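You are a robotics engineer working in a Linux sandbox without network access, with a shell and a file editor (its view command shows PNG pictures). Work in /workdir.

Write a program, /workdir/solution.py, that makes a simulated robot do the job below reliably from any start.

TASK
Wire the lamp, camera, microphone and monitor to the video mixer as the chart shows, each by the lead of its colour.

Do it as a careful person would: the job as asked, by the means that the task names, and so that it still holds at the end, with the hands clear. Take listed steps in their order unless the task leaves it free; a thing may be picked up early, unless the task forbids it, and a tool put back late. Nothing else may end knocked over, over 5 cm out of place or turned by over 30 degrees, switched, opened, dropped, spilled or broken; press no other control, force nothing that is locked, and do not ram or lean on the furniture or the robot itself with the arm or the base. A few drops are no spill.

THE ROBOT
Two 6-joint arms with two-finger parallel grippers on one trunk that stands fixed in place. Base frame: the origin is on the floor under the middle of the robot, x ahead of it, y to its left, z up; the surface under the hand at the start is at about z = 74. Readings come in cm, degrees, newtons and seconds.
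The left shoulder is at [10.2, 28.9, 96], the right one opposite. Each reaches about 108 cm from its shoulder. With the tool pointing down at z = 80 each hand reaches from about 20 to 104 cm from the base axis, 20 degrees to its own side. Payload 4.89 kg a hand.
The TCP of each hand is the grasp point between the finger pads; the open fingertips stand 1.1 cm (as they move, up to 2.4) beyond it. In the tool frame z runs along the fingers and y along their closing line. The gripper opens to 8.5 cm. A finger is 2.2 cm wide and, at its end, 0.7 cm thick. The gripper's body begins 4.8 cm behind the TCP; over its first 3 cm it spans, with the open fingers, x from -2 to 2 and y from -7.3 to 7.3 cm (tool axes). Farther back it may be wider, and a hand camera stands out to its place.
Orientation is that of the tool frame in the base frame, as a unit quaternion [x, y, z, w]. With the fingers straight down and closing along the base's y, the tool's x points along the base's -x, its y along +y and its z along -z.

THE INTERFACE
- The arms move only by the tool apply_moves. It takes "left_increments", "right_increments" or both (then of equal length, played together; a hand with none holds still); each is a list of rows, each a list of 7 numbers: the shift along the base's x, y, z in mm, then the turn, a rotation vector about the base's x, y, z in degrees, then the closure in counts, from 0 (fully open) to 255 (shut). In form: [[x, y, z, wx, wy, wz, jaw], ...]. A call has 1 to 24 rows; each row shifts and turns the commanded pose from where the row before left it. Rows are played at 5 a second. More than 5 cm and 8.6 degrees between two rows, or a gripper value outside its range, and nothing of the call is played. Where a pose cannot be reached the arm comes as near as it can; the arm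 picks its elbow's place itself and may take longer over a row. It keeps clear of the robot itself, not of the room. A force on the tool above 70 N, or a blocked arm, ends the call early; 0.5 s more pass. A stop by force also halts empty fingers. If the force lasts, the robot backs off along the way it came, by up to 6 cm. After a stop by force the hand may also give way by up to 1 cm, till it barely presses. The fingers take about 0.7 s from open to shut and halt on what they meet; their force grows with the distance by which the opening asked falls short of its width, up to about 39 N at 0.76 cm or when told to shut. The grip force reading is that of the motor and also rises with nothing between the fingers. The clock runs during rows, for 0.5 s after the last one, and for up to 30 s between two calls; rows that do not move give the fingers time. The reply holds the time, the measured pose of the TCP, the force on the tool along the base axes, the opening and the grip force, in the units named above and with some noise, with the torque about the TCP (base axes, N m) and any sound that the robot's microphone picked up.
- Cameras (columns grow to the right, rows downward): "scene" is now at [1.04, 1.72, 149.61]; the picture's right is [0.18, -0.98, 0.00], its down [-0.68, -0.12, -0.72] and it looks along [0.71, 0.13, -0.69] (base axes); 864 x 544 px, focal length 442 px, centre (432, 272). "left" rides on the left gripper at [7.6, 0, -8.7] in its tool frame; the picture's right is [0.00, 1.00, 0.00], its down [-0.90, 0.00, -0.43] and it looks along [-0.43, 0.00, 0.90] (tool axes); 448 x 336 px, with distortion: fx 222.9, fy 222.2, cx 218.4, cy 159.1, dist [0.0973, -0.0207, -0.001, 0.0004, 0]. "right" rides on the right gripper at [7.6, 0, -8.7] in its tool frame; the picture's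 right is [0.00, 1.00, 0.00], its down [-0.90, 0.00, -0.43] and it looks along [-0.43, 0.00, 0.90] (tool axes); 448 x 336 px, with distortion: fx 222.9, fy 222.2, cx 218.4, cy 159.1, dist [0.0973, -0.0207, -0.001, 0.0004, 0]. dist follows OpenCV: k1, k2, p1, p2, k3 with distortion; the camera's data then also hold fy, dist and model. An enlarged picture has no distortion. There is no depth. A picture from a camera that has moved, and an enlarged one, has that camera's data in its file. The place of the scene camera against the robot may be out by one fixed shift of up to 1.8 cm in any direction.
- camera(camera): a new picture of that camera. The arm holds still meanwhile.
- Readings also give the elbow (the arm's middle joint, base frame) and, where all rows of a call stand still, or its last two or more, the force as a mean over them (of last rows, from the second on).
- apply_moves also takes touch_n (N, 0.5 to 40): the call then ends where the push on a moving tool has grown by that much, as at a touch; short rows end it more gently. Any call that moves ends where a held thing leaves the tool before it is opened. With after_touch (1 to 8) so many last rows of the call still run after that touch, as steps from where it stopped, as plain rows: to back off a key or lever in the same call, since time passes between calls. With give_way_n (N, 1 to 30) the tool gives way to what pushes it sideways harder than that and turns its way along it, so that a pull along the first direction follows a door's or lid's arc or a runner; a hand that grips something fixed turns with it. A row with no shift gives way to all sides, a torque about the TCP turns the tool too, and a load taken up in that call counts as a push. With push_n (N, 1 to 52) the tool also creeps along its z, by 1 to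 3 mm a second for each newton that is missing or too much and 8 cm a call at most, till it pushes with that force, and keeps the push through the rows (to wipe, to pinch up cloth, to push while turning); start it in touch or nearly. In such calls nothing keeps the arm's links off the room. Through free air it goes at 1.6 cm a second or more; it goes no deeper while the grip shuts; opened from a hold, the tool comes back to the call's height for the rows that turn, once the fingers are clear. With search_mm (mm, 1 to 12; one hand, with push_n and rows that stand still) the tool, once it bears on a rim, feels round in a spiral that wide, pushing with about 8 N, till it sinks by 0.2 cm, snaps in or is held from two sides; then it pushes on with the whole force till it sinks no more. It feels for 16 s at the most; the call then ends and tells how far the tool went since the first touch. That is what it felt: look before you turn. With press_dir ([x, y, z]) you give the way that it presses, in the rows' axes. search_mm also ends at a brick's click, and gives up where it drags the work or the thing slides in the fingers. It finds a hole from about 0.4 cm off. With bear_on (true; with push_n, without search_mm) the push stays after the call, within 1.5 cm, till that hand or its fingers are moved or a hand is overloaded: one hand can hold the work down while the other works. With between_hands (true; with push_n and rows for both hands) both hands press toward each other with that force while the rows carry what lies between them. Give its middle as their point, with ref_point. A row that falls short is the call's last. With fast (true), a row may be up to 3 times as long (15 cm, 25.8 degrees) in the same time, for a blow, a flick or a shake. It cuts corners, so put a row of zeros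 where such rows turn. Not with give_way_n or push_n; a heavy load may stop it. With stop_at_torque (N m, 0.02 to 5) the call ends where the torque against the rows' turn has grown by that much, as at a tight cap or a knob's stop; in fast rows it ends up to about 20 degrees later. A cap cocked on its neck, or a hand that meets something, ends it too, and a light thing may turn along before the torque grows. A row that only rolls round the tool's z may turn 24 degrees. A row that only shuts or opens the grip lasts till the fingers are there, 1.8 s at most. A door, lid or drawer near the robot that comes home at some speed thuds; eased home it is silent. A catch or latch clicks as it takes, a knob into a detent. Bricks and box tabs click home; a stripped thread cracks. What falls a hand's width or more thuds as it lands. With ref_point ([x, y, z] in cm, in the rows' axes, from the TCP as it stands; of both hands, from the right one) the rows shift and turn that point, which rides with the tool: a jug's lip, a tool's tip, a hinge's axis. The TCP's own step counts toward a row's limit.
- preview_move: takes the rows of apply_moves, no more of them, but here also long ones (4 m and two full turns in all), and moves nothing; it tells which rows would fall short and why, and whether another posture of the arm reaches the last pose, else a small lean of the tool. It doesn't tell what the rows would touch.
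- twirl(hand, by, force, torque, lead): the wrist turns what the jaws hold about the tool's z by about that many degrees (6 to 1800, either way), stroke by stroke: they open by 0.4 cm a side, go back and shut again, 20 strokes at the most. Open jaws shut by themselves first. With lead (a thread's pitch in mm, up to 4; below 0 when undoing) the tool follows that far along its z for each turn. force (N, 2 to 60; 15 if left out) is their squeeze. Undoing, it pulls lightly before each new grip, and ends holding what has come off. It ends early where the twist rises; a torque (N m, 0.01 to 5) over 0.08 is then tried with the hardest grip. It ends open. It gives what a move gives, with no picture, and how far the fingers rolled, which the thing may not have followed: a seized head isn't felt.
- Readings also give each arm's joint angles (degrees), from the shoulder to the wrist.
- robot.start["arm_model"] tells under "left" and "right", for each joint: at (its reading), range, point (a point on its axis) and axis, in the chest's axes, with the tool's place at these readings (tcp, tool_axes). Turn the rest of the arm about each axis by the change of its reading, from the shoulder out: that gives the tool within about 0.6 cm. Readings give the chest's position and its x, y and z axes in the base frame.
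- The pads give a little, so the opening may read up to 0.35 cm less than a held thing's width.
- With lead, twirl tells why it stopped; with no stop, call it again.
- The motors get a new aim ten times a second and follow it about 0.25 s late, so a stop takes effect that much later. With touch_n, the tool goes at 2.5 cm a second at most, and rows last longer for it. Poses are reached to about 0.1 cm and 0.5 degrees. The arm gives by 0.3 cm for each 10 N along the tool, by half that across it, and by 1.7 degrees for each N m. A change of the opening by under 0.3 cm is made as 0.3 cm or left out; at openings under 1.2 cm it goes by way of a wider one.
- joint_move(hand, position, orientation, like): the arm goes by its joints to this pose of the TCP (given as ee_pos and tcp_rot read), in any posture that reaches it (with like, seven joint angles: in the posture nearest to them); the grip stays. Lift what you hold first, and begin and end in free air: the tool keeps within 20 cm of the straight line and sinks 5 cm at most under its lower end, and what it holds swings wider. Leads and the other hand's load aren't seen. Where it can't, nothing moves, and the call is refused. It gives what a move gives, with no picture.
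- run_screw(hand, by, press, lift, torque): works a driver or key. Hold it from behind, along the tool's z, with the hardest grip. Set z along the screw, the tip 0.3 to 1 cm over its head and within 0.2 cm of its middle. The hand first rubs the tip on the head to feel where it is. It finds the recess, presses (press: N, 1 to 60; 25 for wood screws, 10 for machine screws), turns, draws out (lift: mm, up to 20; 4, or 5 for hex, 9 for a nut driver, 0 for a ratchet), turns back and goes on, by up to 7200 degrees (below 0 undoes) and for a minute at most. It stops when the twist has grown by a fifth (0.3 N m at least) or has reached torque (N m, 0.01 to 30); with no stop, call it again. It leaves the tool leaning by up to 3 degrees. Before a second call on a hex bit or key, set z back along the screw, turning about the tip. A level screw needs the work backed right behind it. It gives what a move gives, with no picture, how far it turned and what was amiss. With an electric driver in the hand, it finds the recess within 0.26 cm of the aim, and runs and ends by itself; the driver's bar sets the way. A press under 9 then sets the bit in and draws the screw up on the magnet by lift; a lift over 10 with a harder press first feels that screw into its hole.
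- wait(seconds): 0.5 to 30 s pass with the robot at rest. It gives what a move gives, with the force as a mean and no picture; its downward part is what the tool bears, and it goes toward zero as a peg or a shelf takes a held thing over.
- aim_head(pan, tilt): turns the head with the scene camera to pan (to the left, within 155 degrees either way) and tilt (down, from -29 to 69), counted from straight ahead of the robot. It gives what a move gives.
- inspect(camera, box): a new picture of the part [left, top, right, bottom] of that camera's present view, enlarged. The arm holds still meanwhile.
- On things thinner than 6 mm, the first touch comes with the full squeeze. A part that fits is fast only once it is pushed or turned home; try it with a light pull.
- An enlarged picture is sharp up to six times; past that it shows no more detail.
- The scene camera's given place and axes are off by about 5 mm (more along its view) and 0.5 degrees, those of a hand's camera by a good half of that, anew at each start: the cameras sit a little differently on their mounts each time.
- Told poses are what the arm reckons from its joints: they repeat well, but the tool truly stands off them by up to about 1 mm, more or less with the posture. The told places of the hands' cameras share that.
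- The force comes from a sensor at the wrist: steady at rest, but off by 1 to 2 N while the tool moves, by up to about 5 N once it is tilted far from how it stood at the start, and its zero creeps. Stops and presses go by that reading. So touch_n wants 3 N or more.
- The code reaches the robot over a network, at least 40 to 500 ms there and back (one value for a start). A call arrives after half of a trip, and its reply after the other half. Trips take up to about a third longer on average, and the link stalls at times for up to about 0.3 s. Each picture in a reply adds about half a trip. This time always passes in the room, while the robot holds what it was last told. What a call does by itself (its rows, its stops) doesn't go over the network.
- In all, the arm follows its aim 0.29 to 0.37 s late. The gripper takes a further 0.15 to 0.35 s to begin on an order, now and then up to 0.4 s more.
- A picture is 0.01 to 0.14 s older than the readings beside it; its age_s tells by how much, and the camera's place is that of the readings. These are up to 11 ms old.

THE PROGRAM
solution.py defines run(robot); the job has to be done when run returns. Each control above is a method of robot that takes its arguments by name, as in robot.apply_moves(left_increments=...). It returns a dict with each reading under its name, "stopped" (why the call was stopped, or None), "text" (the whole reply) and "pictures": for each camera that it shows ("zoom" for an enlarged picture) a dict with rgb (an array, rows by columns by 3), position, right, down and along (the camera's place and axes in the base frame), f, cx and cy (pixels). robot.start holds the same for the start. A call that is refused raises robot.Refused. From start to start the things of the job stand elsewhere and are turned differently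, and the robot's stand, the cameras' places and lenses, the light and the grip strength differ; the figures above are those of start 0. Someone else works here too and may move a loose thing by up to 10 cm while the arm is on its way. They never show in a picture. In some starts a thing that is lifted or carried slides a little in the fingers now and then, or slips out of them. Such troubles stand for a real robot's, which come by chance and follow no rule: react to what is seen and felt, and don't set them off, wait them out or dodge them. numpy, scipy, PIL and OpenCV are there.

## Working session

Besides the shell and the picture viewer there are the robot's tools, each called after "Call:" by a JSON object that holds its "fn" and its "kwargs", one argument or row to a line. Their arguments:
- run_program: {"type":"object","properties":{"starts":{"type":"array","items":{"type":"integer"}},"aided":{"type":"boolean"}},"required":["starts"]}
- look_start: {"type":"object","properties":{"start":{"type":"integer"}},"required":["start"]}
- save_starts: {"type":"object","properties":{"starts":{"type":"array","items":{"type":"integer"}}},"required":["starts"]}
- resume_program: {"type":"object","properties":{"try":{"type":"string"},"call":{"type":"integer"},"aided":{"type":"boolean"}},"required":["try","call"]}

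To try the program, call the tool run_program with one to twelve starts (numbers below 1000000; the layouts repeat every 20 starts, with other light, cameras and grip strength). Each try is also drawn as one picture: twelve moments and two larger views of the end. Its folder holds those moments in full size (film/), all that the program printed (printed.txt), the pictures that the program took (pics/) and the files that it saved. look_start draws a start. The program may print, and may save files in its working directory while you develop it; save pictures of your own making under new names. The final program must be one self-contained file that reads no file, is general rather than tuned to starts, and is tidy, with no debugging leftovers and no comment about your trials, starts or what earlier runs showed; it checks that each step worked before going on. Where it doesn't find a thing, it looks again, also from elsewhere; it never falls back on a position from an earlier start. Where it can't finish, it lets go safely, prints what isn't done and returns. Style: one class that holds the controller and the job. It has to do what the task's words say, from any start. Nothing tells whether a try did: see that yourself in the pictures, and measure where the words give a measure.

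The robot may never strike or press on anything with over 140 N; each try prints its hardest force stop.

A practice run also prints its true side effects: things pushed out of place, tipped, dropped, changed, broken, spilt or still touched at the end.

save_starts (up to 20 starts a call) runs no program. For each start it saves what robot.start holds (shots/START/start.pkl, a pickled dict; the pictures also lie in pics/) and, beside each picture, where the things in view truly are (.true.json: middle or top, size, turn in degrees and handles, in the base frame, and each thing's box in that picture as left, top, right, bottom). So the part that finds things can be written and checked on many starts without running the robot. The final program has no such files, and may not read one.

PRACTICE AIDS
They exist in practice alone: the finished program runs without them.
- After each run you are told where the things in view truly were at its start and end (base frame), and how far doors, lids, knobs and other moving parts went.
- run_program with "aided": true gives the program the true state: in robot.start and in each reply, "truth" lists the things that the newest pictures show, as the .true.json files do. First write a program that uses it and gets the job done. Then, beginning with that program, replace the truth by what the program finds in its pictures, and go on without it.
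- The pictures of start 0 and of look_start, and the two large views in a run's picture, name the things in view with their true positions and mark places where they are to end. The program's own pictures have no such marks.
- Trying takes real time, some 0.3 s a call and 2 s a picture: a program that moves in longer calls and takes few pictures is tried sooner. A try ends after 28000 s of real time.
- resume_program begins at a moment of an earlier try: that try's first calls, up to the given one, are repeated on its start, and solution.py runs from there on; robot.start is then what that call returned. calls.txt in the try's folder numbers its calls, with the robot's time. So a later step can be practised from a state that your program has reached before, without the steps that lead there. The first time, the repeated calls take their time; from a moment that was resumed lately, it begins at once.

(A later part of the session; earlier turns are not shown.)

```bash
cd /workdir && sed -n 290,530p src/f_job.py
```

```text
                self.note('mixer', pose, likeness)  #DEV
                if likeness > 0.6:
                    self.marks["MIXER"], self.poses["MIXER"], self.table = marks, pose, pose[2] - MIXER.height
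                    return
        raise RuntimeError("the mixer's ports are not legible")

    def get_bearings(self):
        """Finds everything, calibrates the hands' cameras, and brings the scene camera in line with them."""
        self.park()
        self.find_things()
        eye = self.cameras["scene"].position
        rays = {word: unit(pose[:3] - eye) for word, pose in self.poses.items() if word != "CHART"}
        for hand in SIDES:
            self.calibrate_hand(hand)
            if not self.ports:
                self.read_mixer(hand)
            for device in sorted(DEVICES, key=lambda d: abs(self.poses[d.word][1])):
                if self.hands_for(self.poses[device.word])[0] == hand:
                    self.poses[device.word][2] = self.table + device.height
                    self.sight(hand, device.word)
            self.park(hand)

        def misfit(error):
            turn = Rotation.from_rotvec(error[3:], degrees=True).as_matrix()
            misses = [unit(self.poses[word][:3] - eye - error[:3]) - ray @ turn for word, ray in rays.items()]
            return np.concatenate([np.ravel(misses) / 0.001, error[:3] / 1.2, error[3:] / 0.5])

        self.scene_error = least_squares(misfit, np.zeros(6)).x
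        self.note('scene', self.scene_error, misfit(self.scene_error))  #DEV

    # ------------------------------------------------------------ surveying the leads

    def cells(self, points):
        return (self.GRID_CORNER - np.asarray(points)[..., :2])[..., ::-1] / self.GRID_CELL

    def cell_value(self, grid, place):
        return ndimage.map_coordinates(grid, self.cells(place).T[::-1, None], order=0)[0]

    def places(self, rows, columns):
        return self.GRID_CORNER - np.stack([rows, columns], axis=-1) * self.GRID_CELL

    def from_above(self, view, image):
        corner = np.append(self.GRID_CORNER, self.table + 0.3)
        return rectify(view, image, corner, -heading(90), -heading(0), self.GRID_SIZE, self.GRID_CELL,
                       cv2.BORDER_CONSTANT)

    def socket(self, word, in_mixer):
        """The place of a lead's socket, and the direction into it."""
        pose = self.poses["MIXER" if in_mixer else word]
        if in_mixer:
            return pose[:3] - heading(pose[3] + 90) * self.ports[word], -UP
        return pose[:3].copy(), heading(pose[3])

    def survey(self):
        """Updates where the things, the loose plugs and the cables are, and which plugs are still in."""
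        self.park()
        row = np.array([self.poses[device.word] for device in DEVICES])
        views = [self.look("scene", np.array([row[:, 0].mean() - 7, y, self.table]), 68)
                 for y in (row[:, 1].max() - 10, row[:, 1].min() + 10)]
        for thing in (MIXER, *DEVICES):
            self.track(thing, views)
        wood = 0
        for view in views:
            r, g, b = np.moveaxis(view.rgb, -1, 0)
            warmth = (r - b) / (r + 30)
            wood = np.maximum(wood, self.from_above(view, np.float32((warmth > 0.2) & (warmth < 0.55) & (g > 0.6 * r)
                                                                     & (r > 0.5 * np.percentile(r, 80)))))
        self.leads = {word: Record(map=self.lead_map(views, colour)) for word, colour in self.colours.items()}
        cables = np.max([lead.map for lead in self.leads.values()], axis=0)
        wood = cv2.morphologyEx(np.uint8(np.maximum(wood, cables) > 0.5), cv2.MORPH_CLOSE, np.ones((15, 15)))
        parts, _ = ndimage.label(cv2.morphologyEx(wood, cv2.MORPH_OPEN, np.ones((15, 15))))
        self.room = ndimage.distance_transform_edt(parts == 1 + np.argmax(np.bincount(parts.ravel(), minlength=2)[1:]))
        self.room *= self.GRID_CELL
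        for word, lead in self.leads.items():
            lead.others = np.max([other.map for other in self.leads.values() if other is not lead], axis=0)
            lead.clear = ndimage.distance_transform_edt(lead.others < 0.4) * self.GRID_CELL
            seated = self.seated_plugs(word, views)
            lead.plugs = self.loose_plugs(word, views, seated)
            lead.ends = list(self.loose_ends(word))
            lead.pinned_by = [] if word in self.unpinned or len(seated) == 2 else self.pinning_things(word, seated)
            self.note('lead', word, lead.plugs, [(e.covered, e.crowded) for e in lead.ends], lead.pinned_by)  #DEV
        self.dump(views)  #DEV

    def track(self, thing, views):
        """Follows a thing that has been pushed or moved."""
        pose, marks = self.poses[thing.word], self.marks[thing.word]
        likeness, place, view = max(((*match_marks(v, thing, marks, pose, 0.13, 1.0), v) for v in views),
                                    key=lambda found: found[0])
        if likeness < 0.55:
            self.search(thing.word, views, pose[0] + np.arange(-8, 9, 4), pose[1] + np.array([-7, 7]))
        elif length(place - pose[:3]) > 0.3:
            self.poses[thing.word] = np.append(slide_to_height(view, place, pose[2]), pose[3])
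        if likeness < 0.6 or length(place - pose[:3]) > 0.3: self.note('track', thing.word, likeness, self.poses[thing.word] - pose)  #DEV

    def lead_map(self, views, colour):
        """A colour as seen from above, without what is too thin or too broad to be a lead."""
        seen = np.max([self.from_above(view, cv2.morphologyEx(colour_map(view.rgb, colour), cv2.MORPH_OPEN, disc(3)))
                       for view in views], axis=0)
        broad = cv2.erode(np.uint8(cv2.blur(seen, (5, 5)) > 0.25), disc(31))
        return seen * (cv2.dilate(broad, np.ones((43, 43))) == 0)

    def seated_plugs(self, word, views):
        """Checks that a lead's plugs still stand in their sockets; where those show in the view from above."""
        seated = []
        for in_mixer in (False, True):
            if seat := self.home.get((word, in_mixer)):
                place, inward = self.socket(word, in_mixer)
                seat.gap = self.seated_gap(word, in_mixer, most_central(views, place))
                if seat.gap is None:
                    del self.home[word, in_mixer]
                else:
                    seated.append(slide_to_height(views[0], place - inward * BODY_LENGTH / 2, self.table + 0.3))
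        return seated

    def seated_gap(self, word, in_mixer, view):
        """By how much a plug stands proud of its socket, or None if it is gone. Other cables may hide its edges."""
        name, kind, colour = "MIXER" if in_mixer else word, self.things[word].plug, self.colours[word]
        face, _ = fit_face([view], self.things[name], self.marks[name][::2], self.poses[name], 0.1, (1, 1, 0, 0))
        place, inward = self.socket(word, in_mixer)
        place += np.clip((face - self.poses[name])[:3], -0.4, 0.4)
        home = np.array([*(place - inward * BODY_LENGTH / 2), face[3], 90 * in_mixer])
        view = cropped(view, home[:3], 70)
        gaps = []
        for colours in ((colour,), COLOURS):
            fits = [fit_plug([view], colours, kind, shifted(home, -gap * inward), [[*0.2 * inward, 0, 0]], (3, 1.5))
                    for gap in (0, 0.6)]
            gaps.append((home - max(fits, key=lambda fit: fit[1])[0])[:3] @ inward)
        gap = np.clip(min(gaps), 0, kind.tip)
        inside = np.array(list(product(np.linspace(-1.3, 1.3, 7), np.linspace(-0.42, 0.42, 5) * kind.width, (-0.45, 0.45))))
        pixels = project(view, home[:3] - gap * inward + inside @ plug_axes(home).T)
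        own, covered = (np.mean(sample(colour_map(view.rgb, *colours), pixels) > 0.3) for colours in ((colour,), COLOURS))
        if gap > 0.15 or own < 0.7: self.note('seated?', word, in_mixer, gaps, own, covered)  #DEV
        return gap if own > 0.35 and covered > 0.68 else None

    def loose_plugs(self, word, views, seated):
        """The poses of a lead's plugs that lie on the table; a flat one on its edge looks like a round one."""
        lead, kind, colour, found = self.leads[word], self.things[word].plug, self.colours[word], []
        bulk = cv2.GaussianBlur(lead.map, (0, 0), 0.6 / self.GRID_CELL)
        rows, columns = np.nonzero((bulk > 0.42) & (bulk == cv2.dilate(bulk, np.ones((21, 21)))))
        for k in np.argsort(-bulk[rows, columns])[:6 * (len(seated) < 2)]:
            place = np.append(self.places(rows[k], columns[k]), self.table + 0.3)
            if any(length(place - spot) < 2.5 for spot in seated) or self.depth_behind_fronts(place) > 6:
                continue
            view = most_central(views, place)
            place = slide_to_height(view, place, self.table + BODY_THICKNESS / 2)
            view = cropped(view, place, 70)
            star = np.array([[place + heading(a) * r for r in (1.2, 1.6, 2.0, -1.2, -1.6, -2.0)] for a in range(0, 180, 10)])
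            axis = 10 * np.argmax(sample(colour_map(view.rgb, colour), project(view, star)).sum(axis=1))
            shapes = [(kind, turn) for turn in range(0, 360, 45 if kind is FLAT else 180)]
            shapes += [(BARREL, turn) for turn in (0, 180) if kind is FLAT]
            fits = [fit_plug([view], [colour], shape, [*place, axis + turn, 0], (0.2, 0.2, 0, 10, 0), (3, 1.5))
                    for shape, turn in shapes]
            pose, score = max(fits, key=lambda fit: fit[1] + 0.15 * self.tail_evidence(view, word, fit[0]))
            if score < 0.42: self.note('weak plug', word, pose, score)  #DEV
            if score > 0.27 and all(length(pose[:3] - other[:3]) > 1.1 for _, other in found):
                found.append((score, pose))
        return [pose for _, pose in sorted(found, key=lambda f: -f[0])[:2 - len(seated)]]

    def tail_evidence(self, view, word, plug):
        """How much more of the lead's colour there is at the cable's end of a plug than at its tip."""
        ends = plug[:3] + np.outer((-2.2, -2.6, -3.0, 2.2, 2.6, 3.0), heading(plug[3]))
        tint = sample(colour_map(view.rgb, self.colours[word]), project(view, ends))
        return tint[:3].mean() - tint[3:].mean()

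    def depth_behind_fronts(self, place):
        """How far a place lies behind the front of the thing that is nearest to it sideways."""
        thing = min((MIXER, *DEVICES), key=lambda t: abs(self.poses[t.word][1] - place[1]) - t.boxes[0, 1, 1])
        return place[0] - self.poses[thing.word][0] - thing.boxes[0, 0, 0]

    def traced(self, lead, plug):
        """Points 1 cm apart from a loose plug's middle along its cable, as far as that can be followed."""
        support = cv2.GaussianBlur(np.maximum(lead.map, 0.4 * lead.others), (0, 0), 1.2)
        turns = np.radians(range(-70, 71, 10))
        paths = np.array([[plug[:2] - back * heading(plug[3])[:2] for back in range(3)]])
        scores, best = np.zeros(1), (0, paths[0])
        while scores[0] > best[0] - 2 and paths.shape[1] <= LEAD_LENGTH:
            angles = np.radians(bearing((paths[:, -1] - paths[:, -2]).T))[:, None] + turns
            steps = np.stack([np.cos(angles), np.sin(angles)], axis=-1).reshape(-1, 1, 2)
            scores = np.ravel(scores[:, None] - 0.35 - 0.3 * turns ** 2)
            paths = np.repeat(paths, len(turns), axis=0)
            fresh = length(paths - paths[:, -1:] - steps).min(axis=1) > 0.65
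            scores += fresh * sample(support, self.cells(paths[:, -1:] + steps * [[0.5], [1]])).mean(axis=1)
            kept = np.argsort(-scores)[:150]
            paths, scores = np.hstack([paths, paths[:, -1:] + steps])[kept], scores[kept]
            best = max(best, (scores[0], paths[0]), key=lambda found: found[0])
        return best[1]

    def loose_ends(self, word):
        """For each loose plug: its cable, how far along that another lead first lies on it, and if it is crowded."""
        lead = self.leads[word]
        sockets = [self.socket(*seat)[0] for seat in self.home if seat[0] == word]
        for plug in lead.plugs:
            trace = self.traced(lead, plug)
            cells = self.cells(np.linspace(trace[:-1], trace[1:], 8, endpoint=False, axis=1))
            covered = np.any((sample(lead.map, cells) < 0.25) & (sample(lead.others, cells) > 0.5), axis=1)
            far_end = [other for other in (*lead.plugs, *sockets, trace[-1]) if other is not plug][0]
            yield Record(plug=plug, cable=completed(trace, far_end), crowded=self.crowded(word, plug),
                         covered=np.argmax(covered) if covered.any() else None)

    def crowded(self, word, plug):
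        """Whether a cable lies on a plug or where the fingers would come down."""
        lead, kind = self.leads[word], self.things[word].plug
        patch = np.array(list(product(np.arange(-1.2, 1.5, 0.2), np.linspace(-1, 1, 21) * (kind.width / 2 + 1.1), [0])))
        cells = self.cells(plug[:3] + patch @ plug_axes(plug).T)
        body = [slide_to_height(self.cameras["scene"], corner, self.table + 0.3)
                for corner in np.vstack(kind.solids[:2]) @ plug_axes(plug).T + plug[:3]]
        hull = cv2.convexHull(np.float32(self.cells(body)))
        beside = np.array([cv2.pointPolygonTest(hull, tuple(cell), True) * self.GRID_CELL < -0.25 for cell in cells])
        return np.sum((sample(lead.others, cells) > 0.4) | (beside & (sample(lead.map, cells) > 0.4))) > 5

    def piece_at(self, parts, place):
        """The number of the labelled piece that fills most of a place's surroundings, or 0."""
        column, row = self.cells(place).astype(int)
        near = parts[max(0, row - 8):row + 9, max(0, column - 8):column + 9]
        return np.argmax(np.bincount(near[near > 0], minlength=1))

    def pinning_things(self, word, seated):
        """The things that stand on a lead: they lie between where its cable vanishes and where it returns."""
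        lead = self.leads[word]
        own = np.uint8(lead.map > 0.35)
        crossings = cv2.dilate(own, disc(29)) & cv2.dilate(np.uint8(lead.others > 0.35), disc(7))
        parts, _ = ndimage.label(cv2.dilate(own, disc(5)) | crossings)
        ends = [self.piece_at(parts, end) for end in (*lead.plugs, *seated)]
        pieces = set(ends) - {0}
        if len(pieces) < 2:
            if np.count_nonzero(ends) == 2:
                self.unpinned.add(word)
            return []
        cables = [self.places(*np.nonzero(own & (parts == piece))) for piece in pieces]
        lead.vanishing = np.array([cable[np.argmax(cable[:, 0])] for cable in cables])
        pinning = []
        for thing in (MIXER, *DEVICES):
            pose, (low, high) = self.poses[thing.word], thing.boxes[0]
            depth, aside = ((lead.vanishing - pose[:2]) @ about_z(pose[3])[:2, :2] - (low[0], 0)).T
            if depth.max() > -0.8 and aside.min() < high[1] - 1.2 and aside.max() > low[1] + 1.2:
                pinning.append(thing.word)
        return pinning if min(map(self.depth_behind_fronts, lead.vanishing)) > -3 else []
```

```bash
cd /workdir && sed -n 1,300p src/g_act.py
```

```text
    # ------------------------------------------------------------ taking up and putting down plugs

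    def grip_gap(self, grip, plug):
        if self.stranded(plug):
            return -np.inf
        pose = grip_pose(grip, plug, self.table)
        return self.clearance(grip.hand, [pose, shifted(pose, 5 * UP)], 2 + grip_play(grip), enough=0)

    def measure_plug(self, word, plug, grip):
        """From beside and above a plug, which its cable may prop up: its pose, how well that fits, and any clutter."""
        hand, kind, colour = grip.hand, self.things[word].plug, self.colours[word]
        above = shifted(grip_pose(grip, plug, self.table), 5 * UP)
        opening = max(5, kind.width + grip_play(grip))
        beside = max((shifted(above, 6 * heading(plug[3] + turn) + UP) for turn in (90, -90, 50, -50, 130, -130)),
                     key=lambda pose: min(2.0, self.clearance(hand, [pose], opening)))
        while self.clearance(hand, [above], opening) < 0.3 and above[2] < beside[2] + 4:
            above = shifted(above, UP)
        views = []
        for pose in (beside, above):
            self.travel(hand, pose, opening, (0, 14) if views else (14, 20, 26))
            views.append(self.look(hand, plug[:3], 10))
        flat, _ = fit_plug(views[1:], [colour], kind, plug, (0.3, 0.3, 0, 8, 0), (10, 4, 1.5))
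        propped, score = fit_plug(views, [colour], kind, flat, (0.2, 0.2, 0.3, 5, 8), (10, 4, 1.5))
        seen = flat if abs(propped[4]) < 2.5 and propped[2] - flat[2] < 0.25 else propped
        flank = np.array(list(product(np.arange(-1.2, 1.3, 0.2), kind.width / 2 + np.arange(0.2, 0.9, 0.15), [0])))
        flanks = project(views[1], seen[:3] + np.array([flank, -flank]) @ plug_axes(seen).T)
        clutter = np.mean(sample(colour_map(views[1].rgb, *COLOURS), flanks) > 0.5, axis=1).max()
        self.note('pick', word, grip, flat - plug, 'propped', propped - flat, clutter, score)  #DEV
        return seen, score, clutter

    def take(self, word, plug, grip, strict=False):
        """Shuts the fingers on a plug, and returns how it lay."""
        hand, colour, width = grip.hand, self.colours[word], self.things[word].plug.width
        seen, score, clutter = self.measure_plug(word, plug, grip)
        if strict and score < 0.3 - 0.02 * self.setbacks[word]:
            raise RuntimeError(f"the {colour} plug does not show clearly")
        if clutter > 0.07:
            if strict and self.setbacks[word] < 5:
                raise RuntimeError(f"a cable lies against the {colour} plug")
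            grip = grip._replace(floor=OVER_CABLES)
        if score < 0.2:
            seen = plug
        if self.grip_gap(grip, seen) < 0:
            raise RuntimeError(f"no room for the fingers at the {colour} plug")
        pose = grip_pose(grip, seen, self.table)
        self.travel(hand, shifted(pose, 2.5 * UP), width + grip_play(grip), (0, 14, 20))
        self.held[hand] = hold = Record(word=word, taken_at=pose, place=(seen[:3] - pose[:3]) @ tool_axes(pose),
                                        axes=tool_axes(pose).T @ plug_axes(seen))
        self.move(hand, pose, pace=0.5, rest=1, touch_n=12)
        for opening in (width + 0.3, width - 0.2, 0):
            hold.width = self.set_jaw(hand, opening)
        if hold.width < 0.3:
            raise RuntimeError(f"the fingers missed the {colour} plug")
        return seen.copy()

    def pick(self, word, plug, grip):
        """Grips a plug squarely and notes how it sits in the hand."""
        hand, kind, colour = grip.hand, self.things[word].plug, self.colours[word]
        self.awkward.add(word)
        seen = self.take(word, plug, grip, strict=True)
        hold = self.held[hand]
        if abs(hold.width - kind.width) > (0.08 if kind is FLAT else 0.2) * (1 + self.setbacks[word]):
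            raise RuntimeError(f"the fingers closed to {hold.width} cm on the {colour} plug")
        view = self.look(hand, seen[:3], 7)
        position, axes = view.tool
        seen[:3] -= axes[:, 1] * ((seen[:3] - position) @ axes[:, 1])
        seen[3] = bearing(axes[:, 1]) + (90 if grip.toward_tip else -90)
        lying, score = fit_plug([view], [colour], kind, seen, [[*0.1 * heading(seen[3]), 0, 0]], (5, 2))
        hold.place, hold.axes = (lying[:3] - position) @ axes, axes.T @ plug_axes(lying)
        hold.seen = self.fit_held(hold, view, np.zeros(5))[0]
        self.awkward.discard(word)
        self.note('held', hold.width, lying - seen, score, hold.place, self.force(hand))  #DEV

    def fit_held(self, hold, view, start):
        """How a held plug appears to lie, in the frame that it had when it was gripped."""
        view = reframed(reframed(view, *view.tool), hold.place, hold.axes)
        across = unit(np.cross(view.position, (0, 1, 0)))
        return fit_plug([view], [self.colours[hold.word]], self.things[hold.word].plug, start,
                        [[*0.2 * across, 0, 0]], (12, 5, 2))

    def held_plug(self, hand):
        """The middle and the direction of the held plug in the tool frame, allowing for any slide."""
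        hold, pose = self.held[hand], self.aim[hand]
        if abs(self.reading[hand + "_grip_width"] - hold.width) > 0.15:
            raise RuntimeError("the plug has slipped out of the fingers")
        view = self.look(hand, pose[:3] + tool_axes(pose) @ hold.place, 7)
        seen, score = self.fit_held(hold, view, hold.seen)
        slide = seen - hold.seen
        self.note('slide', slide, score)  #DEV
        if length(slide) > 0.5 or score < 0.1:
            raise RuntimeError("the plug has slid in the fingers")
        return hold.place + hold.axes @ slide[:3], hold.axes[:, 0]

    def carry(self, hand, goal, height):
        """Lifts the held plug and takes it to goal."""
        start = shifted(self.aim[hand], UP * max(0, self.table + height - self.aim[hand][2]))
        way = self.route(hand, start, goal, 2, (height, 12, 16))
        if way is None:
            raise RuntimeError(f"no clear way for the {hand} hand with the plug")
        self.move(hand, start, *way, pace=2.0, rest=1)

    def put_down(self, hand, pose):
        """Lowers the held plug to the table at pose and lets it go."""
        self.move(hand, shifted(pose, UP), pace=1.5)
        self.move(hand, shifted(pose, 0.05 * UP), pace=0.3, touch_n=6)
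        self.let_go(hand, UP)
        self.shake_off(hand)

    def let_go(self, hand, away):
        self.set_jaw(hand, np.clip(self.reading[hand + "_grip_width"] + 1.2, 2.4, FULL_OPENING))
        self.held[hand] = None
        self.move(hand, shifted(self.aim[hand], 5 * away), pace=1.0)

    def shake_off(self, hand):
        """Looks whether a cable clings to an open finger, and shakes it off."""
        pose, axes = self.aim[hand], tool_axes(self.aim[hand])
        half = self.reading[hand + "_grip_width"] / 2
        pads = np.array(list(product(np.linspace(-0.6, 1, 5), (-half, half), np.linspace(-1, 1.8, 15) - half ** 2 / 14)))
        for _ in range(3):
            view = self.look(hand, pose[:3], 8)
            tint = sample(colour_map(view.rgb, *COLOURS), project(reframed(view, *view.tool), pads))
            self.note('fingers', np.sum(tint > 0.5))  #DEV
            if np.sum(tint > 0.5) < 3:
                return
            self.move(hand, *[shifted(pose, -7 * axes[:, 2]), pose] * 3, pace=8, rest=1, fast=True)

    # ------------------------------------------------------------ plugging in

    def mouth_pose(self, word, in_mixer, grip, middle, direction):
        """The hand's pose that has a plug, given in the tool frame, with its tip at the socket's mouth."""
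        yaw = self.poses["MIXER" if in_mixer else word][3]
        lean = wrap(-90 * in_mixer - np.degrees(np.arctan2(-direction[2], -direction[0])))
        pose = np.array([*self.socket(word, in_mixer)[0], yaw, lean, 0])
        if grip.roll:
            pose = rolled(pose, grip.roll)
        return shifted(pose, -tool_axes(pose) @ (middle + direction * (BODY_LENGTH / 2 + self.things[word].plug.tip)))

    def plugging_grips(self, word, in_mixer, plug):
        """For each hand, the best grip with which a plug can be both taken up and put into its socket."""
        place, inward = self.socket(word, in_mixer)
        leans = (34, 40, 28) if in_mixer else (20, 12, 30, 4, 38)
        rolls = (0,) if in_mixer or self.things[word].plug is FLAT else (0, 15, -15, 28, -28)
        for hand in self.hands_for((place + plug[:3]) / 2):
            fitting = [lean for lean in leans if self.grip_gap(Grip(hand, in_mixer, lean), plug) > 0.7]
            for need, roll, lean in product((0.3, 0, -0.7), rolls, fitting):
                grip = Grip(hand, in_mixer, lean, roll=roll)
                pose = grip_pose(grip, plug, self.table)
                axes = tool_axes(pose)
                mouth = self.mouth_pose(word, in_mixer, grip, (plug[:3] - pose[:3]) @ axes, heading(plug[3]) @ axes)
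                if self.clearance(hand, [shifted(mouth, -2 * inward), shifted(mouth, inward)], 2) > need:
                    yield grip
                    break

    def find_socket(self, hand, word, in_mixer):
        """From the hand that holds the plug before it: by how much a socket is seen off its expected place."""
        name = "MIXER" if in_mixer else word
        pose = np.append(self.socket(word, in_mixer)[0], self.poses[name][3])
        view = self.look(hand, pose[:3], 7)
        for mark in (socket_mark(self.things[word].plug), port_label(word, 0) if in_mixer else self.marks[word][0]):
            likeness, place = match_marks(view, self.things[name], (mark,), pose, 0.04, 1.0)
            ray, shift = unit(place - view.position), place - pose[:3]
            self.note('socket', word, in_mixer, shift, likeness)  #DEV
            if likeness > 0.45:
                return shift - ray * (shift @ ray)
        return None

    def push_in(self, hand, mouth, place, inward, tip):
        """Pushes the plug from mouth till it snaps home: elsewhere if it meets the rim, tilted if it jams."""
        across = tool_axes(mouth)[:, 1]
        for a, b in ((0, 0), (0, 2), (0, -2), (0, 4), (0, -4), (1.6, 0), (-1.6, 0), (0, 6), (0, -6)):
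            for tilt in np.copysign(1, b) * np.array((0, 5, -5, 10)):
                start = shifted(tilted(mouth, place, tilt), 0.1 * (a * across + b * np.cross(inward, across)))
                self.move(hand, shifted(start, -0.4 * inward), pace=0.8, rest=2)
                self.note('try', a, b, tilt)  #DEV
                if self.push(hand, start, inward, tip):
                    return True
                sunk = (self.measured(hand)[0] - start[:3]) @ inward
                self.move(hand, shifted(start, -0.4 * inward), pace=0.8, rest=1)
                if sunk > tip + 0.2:
                    return False
                if sunk < 0.45:
                    break
        return False

    def push(self, hand, start, inward, tip):
        """One push, giving way sideways but bearing down so that the thing stays put; True at the snap."""
        free, depths, aside, self.sounds = self.force(hand), [-0.4], np.zeros(3), []
        trace = []  #DEV
        for depth in np.arange(0.5, tip + 2.0, 0.22):
            self.move(hand, shifted(start, depth * inward + aside), pace=0.3, pressing=True)
            felt = self.force(hand) - free
            push, sunk = -felt @ inward, (self.measured(hand)[0] - start[:3]) @ inward
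            depths.append(sunk)
            trace.append(f'{sunk:.2f}:{push:.0f}')  #DEV
            if any("snap" in sound for sound in self.sounds):
                self.note('snap', *trace, felt, aside)  #DEV
                if inward[2] and np.diff(depths)[-2:].max() < 0.22:
                    return False
                self.move(hand, shifted(self.aim[hand], -inward * max(0, push - 2) / STIFFNESS), pressing=True)
                return True
            on_rim = sunk < 0.2 or (sunk < 0.45 and sunk - depths[-2] < 0.03)
            sliding = sunk > tip + (0.35 if push > 13 else 1.0)
            if push > (8 if on_rim else 26) or sliding:
                break
            if not on_rim:
                sideways = felt - np.clip(push, 3, 9) * UP
                aside += np.clip((sideways - inward * (sideways @ inward)) / (60, 60, 36), -0.13, 0.13)
        self.note('miss', *trace, felt, aside)  #DEV
        return False

    def connect(self, word, in_mixer, plug, grip):
        """Takes a loose plug to its socket in the device or the mixer."""
        hand, self.shifts[word] = grip.hand, 0
        self.sight(hand, "MIXER" if in_mixer else word)
        self.pick(word, plug, grip)
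        hold, (place, inward) = self.held[hand], self.socket(word, in_mixer)
        mouth = self.mouth_pose(word, in_mixer, grip, hold.place, hold.axes[:, 0])
        before = shifted(mouth, -2.2 * inward)
        self.carry(hand, before, 10.5 if in_mixer else 7.5)
        mouth = self.mouth_pose(word, in_mixer, grip, *self.held_plug(hand))
        for aside in (0, 1.5, -1.5):
            self.move(hand, shifted(before, aside * tool_axes(before)[:, 1] - 0.5 * abs(aside) * inward), pace=1.0)
            if (offset := self.find_socket(hand, word, in_mixer)) is not None:
                break
        else:
            raise RuntimeError("the socket is not where it was seen")
        self.move(hand, before, pace=1.0)
        if not self.push_in(hand, shifted(mouth, offset), place + offset, inward, self.things[word].plug.tip):
            self.move(hand, before, pace=1.0)
            raise RuntimeError("the plug did not go in")
        self.home[word, in_mixer] = Record(grip=grip, hold=hold, gap=0.0, presses=0)
        self.let_go(hand, -tool_axes(mouth)[:, 2])

    def press_home(self, word, in_mixer):
        """Grips a plug that stands proud of its socket and pushes it in again."""
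        seat, kind = self.home[word, in_mixer], self.things[word].plug
        hand = seat.grip.hand
        seat.presses += 1
        self.sight(hand, "MIXER" if in_mixer else word)
        inward = self.socket(word, in_mixer)[1]
        mouth = self.mouth_pose(word, in_mixer, seat.grip, seat.hold.place, seat.hold.axes[:, 0])
        pose, away = shifted(mouth, (kind.tip - seat.gap) * inward), -tool_axes(mouth)[:, 2]
        self.travel(hand, shifted(pose, 5 * away), kind.width + 1.2)
        try:
            if self.move(hand, pose, pace=0.5, rest=1, touch_n=4) and self.set_jaw(hand, 0) > kind.width - 0.3:
                free = self.force(hand)
                for depth in np.arange(0.3, seat.gap + (1.3 if in_mixer else 0.7), 0.2):
                    self.move(hand, shifted(pose, depth * inward), pace=0.3, pressing=True)
                    self.note('press', depth, self.force(hand) - free, (self.measured(hand)[0] - pose[:3]) @ inward)  #DEV
                    if (free - self.force(hand)) @ inward > (18 if in_mixer else 15):
                        break
                self.move(hand, shifted(self.aim[hand], -0.35 * inward), pressing=True)
        finally:
            self.let_go(hand, away)

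    def overlap(self, word, cable):
        """How much a lead that lies so is in the way of the other leads and their plugs."""
        spaces = [length(cable - plug[:2]).min()
                  for other, lead in self.leads.items() if other != word for plug in lead.plugs]
        crossing = self.cell_value(self.leads[word].clear, cable) < 1.5
        return 0.25 * crossing.sum() + 2 * ramp(np.array(spaces), 4.5, 1.5).sum()

    def disorder(self, word, cable, loose_ends):
        """How much trouble is in store if a lead lies so, with its loose plugs at the given points of the cable."""
        cost = self.overlap(word, cable)
        for place in cable[loose_ends]:
            space = min(self.cell_value(self.leads[word].clear, place), length(cable[8:-8] - place).min())
            cost += (2 * ramp(space, 4.5, 1.5) + 4 * ramp(self.edge_distance(place), 8, 2)
                     + ramp(self.depth_behind_fronts(place), -13, -7))
        return cost

    def connection_cost(self, word, in_mixer, end, cable):
        """The cost of taking a loose end to its socket, with the lead lying as cable. Slack makes loops."""
        place, inward = self.socket(word, in_mixer)
        tail, spread = place - 6 * inward, length(cable[-1] - place[:2])
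        cost = snag(end, tail) + 0.03 * length(cable[0] - place[:2])
        if not in_mixer:
            cost += self.disorder(word, drawn(cable[4:], tail), [-1]) + np.interp(spread, (5, 15, 25), (5, 0.5, 0))
        return cost

    def plan_connections(self, word, in_mixer):
        """The ways to plug in one end of a lead as it lies, with their costs."""
        for end in self.leads[word].ends:
            cost = self.connection_cost(word, in_mixer, end, end.cable) + 5 * (end.crowded or word in self.awkward)
            for rank, grip in enumerate(self.plugging_grips(word, in_mixer, end.plug)):
                loops = grip_pose(grip, end.plug, self.table)[3] * (end.cable[-1, 1] - end.plug[1]) > 0
                yield (cost + 0.5 * rank + 0.6 * loops + self.whim(word),
                       partial(self.connect, word, in_mixer, end.plug, grip))

    def whim(self, word):
        """A random cost that grows with a lead's setbacks, so that a failed choice is not made for ever."""
        return self.dice.uniform(0, self.setbacks[word])

    # ------------------------------------------------------------ laying a plug ready

    def dragging_grips(self, word, end, leans, skews):
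        """The grips with which a plug can be pulled over the table."""
        crowded = word in self.awkward or end.crowded
        for skew, toward_tip, lean, hand in product(skews, (True, False), leans, self.hands_for(end.plug)):
```

```bash
cd /workdir && sed -n 300,570p src/g_act.py; cat dev.py
```

```text
        for skew, toward_tip, lean, hand in product(skews, (True, False), leans, self.hands_for(end.plug)):
            grip = Grip(hand, toward_tip, lean, OVER_CABLES if crowded or abs(skew) > 45 else 0.2, skew)
            if self.grip_gap(grip, end.plug) > (0.15 if skew else 0.5):
                yield grip

    def within_span(self, word, place, spare=0.0):
        """Whether a place is near enough to where a lead is plugged in."""
        return all(length(place[:3] - self.socket(word, in_mixer)[0]) < self.LEAD_SPAN - spare
                   for in_mixer in (False, True) if (word, in_mixer) in self.home)

    def littered(self, word, start, goal):
        """For what length other leads lie in the way of something dragged from start to goal."""
        line = np.linspace(start[:3], goal[:3], 20)
        return np.mean(self.cell_value(self.leads[word].clear, line) < 2) * length(goal[:3] - start[:3])

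    def resting_spots(self, word, end):
        """Where a loose end could be dragged to: the plug's pose, how the lead would lie, and the drag's cost."""
        for distance, direction in product((5, 8, 11, 14, 18, 23), range(80, 281, 20)):
            spot = np.array([*(end.plug[:3] + distance * heading(direction)), direction, 0])
            if self.cell_value(self.room, spot) > 4 and self.within_span(word, spot):
                cost = (0.03 * distance + abs(direction - 180) / 150 + abs(wrap(direction - end.plug[3])) / 150
                        + 0.1 * self.littered(word, end.plug, spot) + snag(end, spot) + 0.3 * self.whim(word))
                yield spot, drawn(end.cable, spot), cost

    def plan_shifts(self, word, in_mixer=None):
        """The best way, if any, to drag a plug so that its lead can be plugged in, or just lies tidier."""
        ends, options = self.leads[word].ends, []
        loose = [0, -1][:len(ends)]
        for end, other in zip(ends, ends[::-1]) if self.shifts[word] < 6 else ():
            grips = list(self.dragging_grips(word, end, (0, -20, 20, -35, 35), (0, 35, -35, 65, -65, 90)))
            if not grips:
                continue
            effort = 1 + 1.5 * self.shifts[word] + 1.5 * end.crowded + abs(grips[0].skew) / 25 + self.whim(word)
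            present = self.disorder(word, end.cable, loose)
            other_ready = in_mixer is False and other is not end and any(self.plugging_grips(word, False, other.plug))
            for spot, cable, cost in self.resting_spots(word, end):
                cost, disorder = cost + effort, self.disorder(word, cable, loose)
                if in_mixer is not None:
                    cost += 0.4 * disorder
                    options.append((cost + self.connection_cost(word, in_mixer, end, cable), end, grips, spot, True))
                elif self.overlap(word, cable) < self.overlap(word, end.cable) - 0.7:
                    options.append((cost + 4.5 + 1.5 * (disorder - present), end, grips, spot, False))
                if other_ready and length(cable[-1] - other.plug[:2]) < 2:
                    cost += 5 * other.crowded + self.connection_cost(word, False, other, cable[::-1])
                    options.append((cost, end, grips, spot, False))
        for cost, end, grips, spot, for_socket in sorted(options, key=lambda option: option[0]):
            if not for_socket or any(self.plugging_grips(word, in_mixer, shifted(spot, (1.5, 0, 0)))):
                for grip in grips[:8]:
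                    start, goal = (grip_pose(grip, plug, self.table) for plug in (end.plug, spot))
                    if self.can_drag(grip.hand, start, goal):
                        return [(cost, partial(self.shift, word, end.plug, grip, goal))]
        return []

    def can_drag(self, hand, start, goal):
        way = [shifted(pose, self.DRAG_LIFT * UP) for pose in (start, goal)]
        return abs(start[3] - goal[3]) < 200 and self.clearance(hand, [*way, goal], 2, 0.1) > 0.1

    def drag(self, hand, goal, topple=False):
        """Draws what the hand holds to goal, just over the other leads, or as far as it follows lightly."""
        self.move(hand, shifted(self.aim[hand], self.DRAG_LIFT * UP), pace=1.0)
        self.move(hand, shifted(goal, self.DRAG_LIFT * UP), pace=1.5, touch_n=4.5)
        rest = shifted(self.aim[hand], UP * (goal[2] - self.aim[hand][2]))
        aslant = [shifted(rolled(rest, angle), 0.8 * UP) for angle in self.dice.permutation((50, -50)) if topple]
        self.put_down(hand, next((pose for pose in aslant if self.clearance(hand, [rest, pose], 3) > 0.3), rest))

    def shift(self, word, plug, grip, goal):
        """Drags a plug elsewhere; a flat one that stands on its edge is laid on its face."""
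        self.shifts[word] += 1
        self.take(word, plug, grip)
        self.drag(grip.hand, goal, topple=self.held[grip.hand].width < self.things[word].plug.width - 0.3)
        self.awkward.discard(word)

    def edge_distance(self, place):
        """How far a place is from the table's edge, or from other things than those to be wired."""
        return self.cell_value(self.room, place) + max(0, 10 + self.depth_behind_fronts(place))

    def stranded(self, plug):
        """Whether a plug lies at the table's edge or hangs over it."""
        return self.edge_distance(plug) < 1.5

    def cable_holds(self, word):
        """Places, with the cable's bearing there, where a lead's cable runs straight and by itself."""
        lead = self.leads[word]
        own, every = (self.places(*np.nonzero(seen > 0.5)) for seen in (lead.map, np.maximum(lead.map, lead.others)))
        for place in own[self.cell_value(self.room, own) > 2.5][::25]:
            near = every[length(every - place) < 2.4]
            if len(near) > 60:
                spreads, ways = np.linalg.eigh(np.cov(near.T))
                if spreads[0] < 0.33 ** 2 and spreads[1] > 1.2 ** 2:
                    yield np.array([*near.mean(axis=0), self.table + 0.3, (bearing(ways[:, 1]) + 90) % 180 - 90, 0])

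    def plan_tugs(self, word):
        """The best way, if any, to fetch a stranded, hidden or hemmed in plug by its cable, with its cost."""
        lead, options = self.leads[word], []
        ends = lead.plugs or [np.append(place, self.table) for place in self.places(*np.nonzero(lead.map > 0.5))[::10]
                              if not self.within_span(word, np.append(place, self.table), self.LEAD_SPAN - 8)
                              or not any(end[0] == word for end in self.home)]
        if self.tugs[word] >= 4 or not ends:
            return []
        end = min(ends, key=lambda place: self.cell_value(self.room, place))[:3]
        for hold, distance, turn in product(self.cable_holds(word), (6, 9, 12, 16), range(-75, 76, 25)):
            slack = length(hold[:3] - end)
            spot = shifted(hold, distance * heading(bearing(hold[:3] - end) + turn))
            trailing = spot[:3] - (slack + 2) * unit(spot[:3] - end)
            if self.cell_value(self.room, spot) > 4 and self.within_span(word, spot, slack):
                cost = (0.2 * slack + 0.05 * distance + 0.01 * abs(turn) + 0.1 * self.littered(word, hold, spot)
                        - min(self.cell_value(self.room, trailing), 6))
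                options.append((cost + 0.3 * self.whim(word), hold, spot))
        for cost, hold, spot in sorted(options, key=lambda option: option[0]):
            for hand, lean in product(self.hands_for(hold), (0, 20, -20)):
                grip = Grip(hand, False, lean, 0.1)
                start, goal = (grip_pose(grip, place, self.table) for place in (hold, spot))
                if self.grip_gap(grip, hold) > 0.5 and self.can_drag(hand, start, goal):
                    return [(cost + 30, partial(self.tug, word, hand, start, goal))]
        return []

    def tug(self, word, hand, start, goal):
        self.tugs[word] += 1
        self.travel(hand, shifted(start, 4 * UP), 2.8)
        self.held[hand] = Record(word=word, taken_at=start, place=np.zeros(3), axes=np.eye(3))
        self.move(hand, start, pace=0.5, rest=1, touch_n=12)
        if self.set_jaw(hand, 0) < 0.1:
            raise RuntimeError(f"the fingers missed the {self.colours[word]} cable")
        self.note('cable', self.reading[hand + "_grip_width"])  #DEV
        self.drag(hand, goal)
        self.shifts[word] = 0

    # ------------------------------------------------------------ freeing a pinned lead

    def tipping_poses(self, name, turn, lean):
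        """The hand's way to rock a thing back: clear of it, about to touch, pressing, and at the stroke's end."""
        axes = about_z(self.poses[name][3])
        place, press, stroke = self.things[name].tipping @ axes.T
        pose = np.array([*(self.poses[name][:3] + place), self.poses[name][3] + turn, lean, 0])
        pose = shifted(pose, -fingertip(pose, press))
        return [shifted(pose, shift) for shift in (-3 * unit(press), -0.6 * unit(press), press, press + stroke)]

    def plan_freeings(self, word, skews):
        """The ways for one hand to pull a lead out while the other rocks what stands on it, with their costs."""
        lead = self.leads[word]
        for end, plug in zip(lead.ends, lead.plugs):
            names = sorted(lead.pinned_by, key=lambda name: abs(self.poses[name][1] - plug[1])
                           - self.things[name].boxes[0, 1, 1])
            for grip in self.dragging_grips(word, end, (-20, -35, -48, 0, 30), skews):
                pose = grip_pose(grip, plug, self.table)
                goal = grip_pose(grip, np.array([plug[0] - 18, *plug[1:3], 180, 0]), self.table)
                if abs(goal[3] - pose[3]) > 150 or self.clearance(grip.hand, [pose, goal], 2) < 0.5:
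                    continue
                balls = arm_balls(grip.hand, pose, 2)[0]
                merits, stances = zip(*(self.tipping_stance(OTHER[grip.hand], name, balls) for name in names))
                if all(stances):
                    cost = (2 * end.crowded + (not grip.toward_tip) + 0.02 * abs(grip.lean + 20)
                            - min(merits) - 0.05 * self.depth_behind_fronts(plug) + 0.4 * self.littered(word, pose, goal))
                    yield cost + self.whim(word), partial(self.free, word, plug, grip, stances)

    def tipping_stance(self, hand, name, others):
        """The best way to hold the hand that rocks a thing, clear of the other arm's balls, and its merit."""
        best = -np.inf, None
        for turn, lean in product((0, -20, 20, -40, 40, -60, 60), (20, 8, 32) if name == "MIXER" else (20, 5, 35, 50, 65)):
            poses = self.tipping_poses(name, turn, lean)
            if arm_balls(hand, poses[-1], 0) is not None and self.clearance(hand, poses[:2], 0) > 0.2:
                gap = ball_gap(arm_balls(hand, poses[0], 0)[0], others) - 2.5
                merit = min(gap, 3.0) - 0.02 * abs(turn) - 0.02 * abs(lean - 20)
                if gap > 0 and merit > best[0]:
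                    best = merit, (name, turn, lean)
        return best

    def free(self, word, plug, grip, stances):
        """Draws a lead out from under the things on it, rocking each back in turn."""
        hand, helper = grip.hand, OTHER[grip.hand]
        self.freeings[word] += 1
        for name, *_ in stances:
            self.sight(helper, name)
        self.park(helper)
        self.take(word, plug, grip)
        lift = self.DRAG_LIFT if self.littered(word, shifted(plug, (-2, 0, 0)), shifted(plug, (-22, 0, 0))) else 0.4
        self.move(hand, shifted(self.aim[hand], lift * UP), pace=1.0)
        for count, (name, *stance) in enumerate(stances):
            clear, near, pressing, tipped = self.tipping_poses(name, *stance)
            self.travel(helper, clear, 0, (14, 20, 26, 34))
            self.move(helper, near, pace=1.0)
            self.move(helper, pressing, pace=0.3, pressing=True)
            self.note('pressing', name, self.force(helper))  #DEV
            self.move(helper, tipped, pace=0.3, pressing=True)
            self.note('tipped', name, self.force(helper))  #DEV
            self.look('scene', self.poses[name][:3], 50)  #DEV
            spot = np.array([plug[0] - 16 - 8 * count + 4 * (len(stances) - 1), *plug[1:3], 180, 0])
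            try:
                came = self.move(hand, shifted(grip_pose(grip, spot, self.table), lift * UP), pace=1.0, touch_n=9)
                self.note('pulled', came, self.force(hand), self.aim[hand])  #DEV
                self.look('scene', self.poses[name][:3], 50)  #DEV
                self.move(hand, shifted(self.aim[hand], (0.5 if came else 2, 0, 0)))
            finally:
                self.move(helper, pressing, near, pace=0.3)
                self.move(helper, clear)
        back = next(b for b in range(13) if b == 12 or self.edge_distance(self.aim[hand][:3] + (b, 0, 0)) > 6)
        self.put_down(hand, shifted(self.aim[hand], (back, 0, -lift)))

    # ------------------------------------------------------------ the whole job

    def next_step(self):
        """Loosened, stranded and pinned plugs come first; then the devices, the mixer's far leads and its near ones."""
        for (word, in_mixer), seat in self.home.items():
            if seat.gap > 0.2 and seat.presses < 2:
                return partial(self.press_home, word, in_mixer)
        words = sorted((word for word in self.colours if self.setbacks[word] < self.PATIENCE),
                       key=lambda word: abs(self.ports[word]))
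        pinned = [word for word in words if self.leads[word].pinned_by and self.freeings[word] < 4]
        loose = [word for word in words if word not in pinned]
        stages = [[(self.plan_tugs, word) for word in words if any(map(self.stranded, self.leads[word].plugs))]]
        stages += [[(partial(self.plan_freeings, skews=skews), word) for word in pinned]
                   for skews in ((0,), (35, -35), (65, -65, 90))]
        for in_mixer, group in ((False, loose), (False, pinned), (True, words[2:]), (True, words[:2])):
            if due := [word for word in group if (word, in_mixer) not in self.home]:
                plans = [partial(plan, in_mixer=in_mixer) for plan in (self.plan_connections, self.plan_shifts)]
                stages.append([*product((*plans, self.plan_tugs), due),
                               *((self.plan_shifts, word) for word in loose if due != [word])])
        for stage in stages:
            options = [(cost + 0.05 * abs(self.ports[word]), action) for plan, word in stage for cost, action in plan(word)]
            self.note('options', *[f'{a.func.__name__[0]}{a.args[0][:3]}:{c:.1f}' for c, a in options])  #DEV
            if options:
                return min(options, key=lambda option: option[0])[1]
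        return None

    def recover(self):
        """Lays whatever a hand holds back on the table."""
        for hand, hold in self.held.items():
            if hold is None:
                continue
            with suppress(RuntimeError):
                if self.reading[hand + "_grip_width"] > 0.3 and length(self.aim[hand][:3] - hold.taken_at[:3]) > 2.6:
                    self.carry(hand, shifted(hold.taken_at, 3 * UP), self.aim[hand][2] - self.table)
                    self.put_down(hand, hold.taken_at)
            if self.held[hand]:
                self.let_go(hand, UP)
                self.shake_off(hand)

    def work(self):
        self.get_bearings()
        for _ in range(self.MOST_STEPS):
            self.checkpoint()  #DEV
            self.survey()
            action = self.next_step()
            if action is None:
                return
            self.note('STEP', action.func.__name__, *action.args)  #DEV
            try:
                action()
            except RuntimeError as trouble:
                word = action.args[0]
                print(f"{word} lead: {trouble}")
                self.note('TROUBLE', trouble)  #DEV
                self.setbacks[word] += 1
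                self.awkward.add(word)
                self.recover()

    def run(self):
        try:
            self.work()
        except (RuntimeError, self.robot.Refused) as trouble:
            print(f"Stopped: {trouble}")
        missing = [f"{device.word} lead at the {'mixer' if in_mixer else 'device'}"
                   for device in DEVICES for in_mixer in (False, True) if (device.word, in_mixer) not in self.home]
        print("Not plugged in: " + ", ".join(missing) if missing else "All four leads are plugged in.")


def run(robot):
    Wiring(robot).run()


import pickle, traceback, time, os
np.set_printoptions(precision=2, suppress=True, linewidth=250)
class Proxy:
    def __init__(s, r, n): s.r, s.n, s.start, s.Refused, s.pics = r, n, r.start, r.Refused, 0
    def __getattr__(s, k):
        def f(**a):
            s.n += 1
            if k in ('inspect', 'camera'): s.pics += 1
            return getattr(s.r, k)(**a)
        return f
def fmt(a):
    if isinstance(a, (float, np.floating)): return f'{a:.2f}'
    if isinstance(a, Record): return '<' + ' '.join(fmt(v) for v in vars(a).values()) + '>'
    if isinstance(a, Grip): return '<' + ' '.join(map(fmt, a)) + '>'
    if isinstance(a, (list, tuple)): return '(' + ', '.join(map(fmt, a)) + ')'
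    if isinstance(a, np.ndarray): return '[' + ' '.join(f'{v:.2f}'.rstrip('0').rstrip('.') for v in a.ravel()) + ']'
    return str(a)
class Dev(Wiring):
    def note(s, *a):
        with open('log.txt', 'a') as f: print(s.robot.n, f"t{s.reading['time_s']:.0f}", *map(fmt, a), file=f)
    def move(s, hand, *p, **o):
        k = len(s.sounds)
        try: return super().move(hand, *p, **o)
        finally:
            m, a = s.measured(hand); c, ca = s.aim[hand][:3], tool_axes(s.aim[hand])
            extra = [l for l in s.reading['text'].splitlines() if not l.startswith(('left', 'right', 'time', 'chest', 'head'))]
            with open('moves.txt', 'a') as f: print(s.robot.n, hand[0], fmt(s.aim[hand].round(1)), 'dev', fmt(m - c), fmt(Rotation.from_matrix(a @ ca.T).as_rotvec(degrees=True).round(1)), 'F', fmt(s.force(hand).round()), *extra, file=f)
            for x in s.sounds[k:]:
                if 'snap' not in x: s.note('SOUND', hand, x, s.aim[hand])
    def dump(w, views):
        im = np.max([w.from_above(v, v.rgb) for v in views], axis=0); im[w.room == 0] *= .7
        im = np.ascontiguousarray(np.clip(im, 0, 255).astype(np.uint8)[..., ::-1])
        for l in w.leads.values():
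            for p in l.plugs: cv2.arrowedLine(im, tuple(w.cells(p).astype(int)), tuple(w.cells(p[:3] + heading(p[3]) * 5).astype(int)), (0, 0, 0), 2, tipLength=.3)
            for q in (l.vanishing if l.pinned_by else ()): cv2.circle(im, tuple(w.cells(q).astype(int)), 12, (255, 0, 255), 2)
        c, r = w.cells(w.poses['MIXER']).astype(int)
        im = im[max(0, r - 120):r + 330, max(0, c - 430):c + 400].copy()
        cv2.putText(im, str(w.robot.n), (5, 30), 0, 1, (255, 255, 255), 2); cv2.imwrite(f'sv_{w.robot.n:04d}.jpg', im)
    def checkpoint(s):
        d = {k: v for k, v in vars(s).items() if k not in ('robot', 'things', 'leads', 'room', 'get_bearings')}
        d['reading'] = {k: v for k, v in s.reading.items() if k != 'pictures'}
        d['cameras'] = {k: Record(**{**vars(v), 'rgb': None, 'white': np.zeros(v.white.shape, bool)}) for k, v in s.cameras.items()}
        d['home'] = {k: Record(**{a: tuple(b) if a == 'grip' else b for a, b in vars(v).items()}) for k, v in s.home.items()}
        pickle.dump(d, open(f'state_{s.robot.n:04d}.pkl', 'wb'))
        if STOP and s.robot.n > STOP: raise RuntimeError('dev stop')
def run(robot):
    if STATE:
        w = Dev.__new__(Dev); vars(w).update(pickle.loads(__import__('zlib').decompress(STATE))); w.robot = Proxy(robot, CALL)
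        w.things = {t.word: t for t in (CHART, MIXER, *DEVICES)}; w.get_bearings = lambda: 0; w.leads = {}; w.room = None; vars(w).setdefault('tugs', Counter()); w.home = w.home if isinstance(w.home, dict) else {k: Record(gap=0, presses=9) for k in w.home}
        for r in w.home.values():
            if hasattr(r, 'grip'): r.grip = Grip(*r.grip)
    else: w = Dev(Proxy(robot, 0))
    try: w.run()
    except Exception: print(traceback.format_exc()[-900:])
```

Call:
{"fn": "run_program", "kwargs": {
  "starts": [417]
}}

```text
start 417: the program ran to its end; ended at 17 s after 14 calls; force stops 0; side effects: none; picture: runs/039_start417/film.png
truly, at the start (base frame, cm): red lead middle [71.0, 24.1, 74.3]; red plug middle [60.0, 30.0, 74.6], turned -84.0 degrees; red plug middle [61.5, 16.0, 74.6], turned -84.0 degrees; blue lead middle [68.6, 12.5, 74.4]; blue plug middle [60.8, 22.1, 74.6], turned -107.0 degrees; blue plug middle [56.9, 8.7, 74.6], turned -106.0 degrees; yellow lead middle [72.4, -0.3, 74.4]; yellow plug middle [62.3, -1.1, 74.6], turned -107.0 degrees; yellow plug middle [66.4, 12.3, 74.6], turned -107.0 degrees; green lead middle [68.4, -31.3, 74.3]; green plug middle [56.1, -32.4, 74.6], turned -119.0 degrees; green plug middle [63.0, -20.2, 74.6], turned -119.0 degrees; video lamp middle [87.1, 38.3, 84.2], turned -69.0 degrees; video camera middle [82.0, 24.0, 82.1], turned -90.0 degrees; red tape gun middle [72.4, 60.4, 76.9], turned 10.0 degrees; field monitor middle [81.9, -24.3, 83.0], turned -91.0 degrees
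truly, at the end (base frame, cm): red lead middle [71.0, 24.1, 74.3]; red plug middle [60.0, 30.0, 74.6], turned -84.0 degrees; red plug middle [61.5, 16.0, 74.6], turned -84.0 degrees; blue lead middle [68.6, 12.5, 74.4]; blue plug middle [60.8, 22.1, 74.6], turned -107.0 degrees; blue plug middle [56.9, 8.7, 74.6], turned -106.0 degrees; yellow lead middle [72.4, -0.3, 74.4]; yellow plug middle [62.3, -1.1, 74.6], turned -107.0 degrees; yellow plug middle [66.4, 12.3, 74.6], turned -107.0 degrees; green lead middle [68.4, -31.3, 74.3]; green plug middle [56.1, -32.4, 74.6], turned -119.0 degrees; green plug middle [63.0, -20.2, 74.6], turned -119.0 degrees; brown carton right bottom flap middle [61.5, 81.5, 74.6], turned to -0.0 degrees (shut 90.0, open 0.0)
truly, parts that move: brown carton right bottom flap turns from 90 (shut) to 0 (open) degrees: -0 at the start, -0 to -0 on the way, -0 at the end
10 44 [229 198 155] [  1.02   1.7  149.56]
10 52 [233 205 161] [  0.11   1.54 148.26]
20 52 [215 181 140] [ -0.28   3.02 148.26]
10 60 [240 220 177] [ -0.97   1.35 147.09]
20 60 [225 191 148] [ -1.32   2.65 147.09]
28 56 [219 184 142] [ -1.27   3.91 147.65]
Not plugged in: LAMP lead at the device, LAMP lead at the mixer, CAMERA lead at the device, CAMERA lead at the mixer, MIC lead at the device, MIC lead at the mixer, MONITOR lead at the device, MONITOR lead at the mixer
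```

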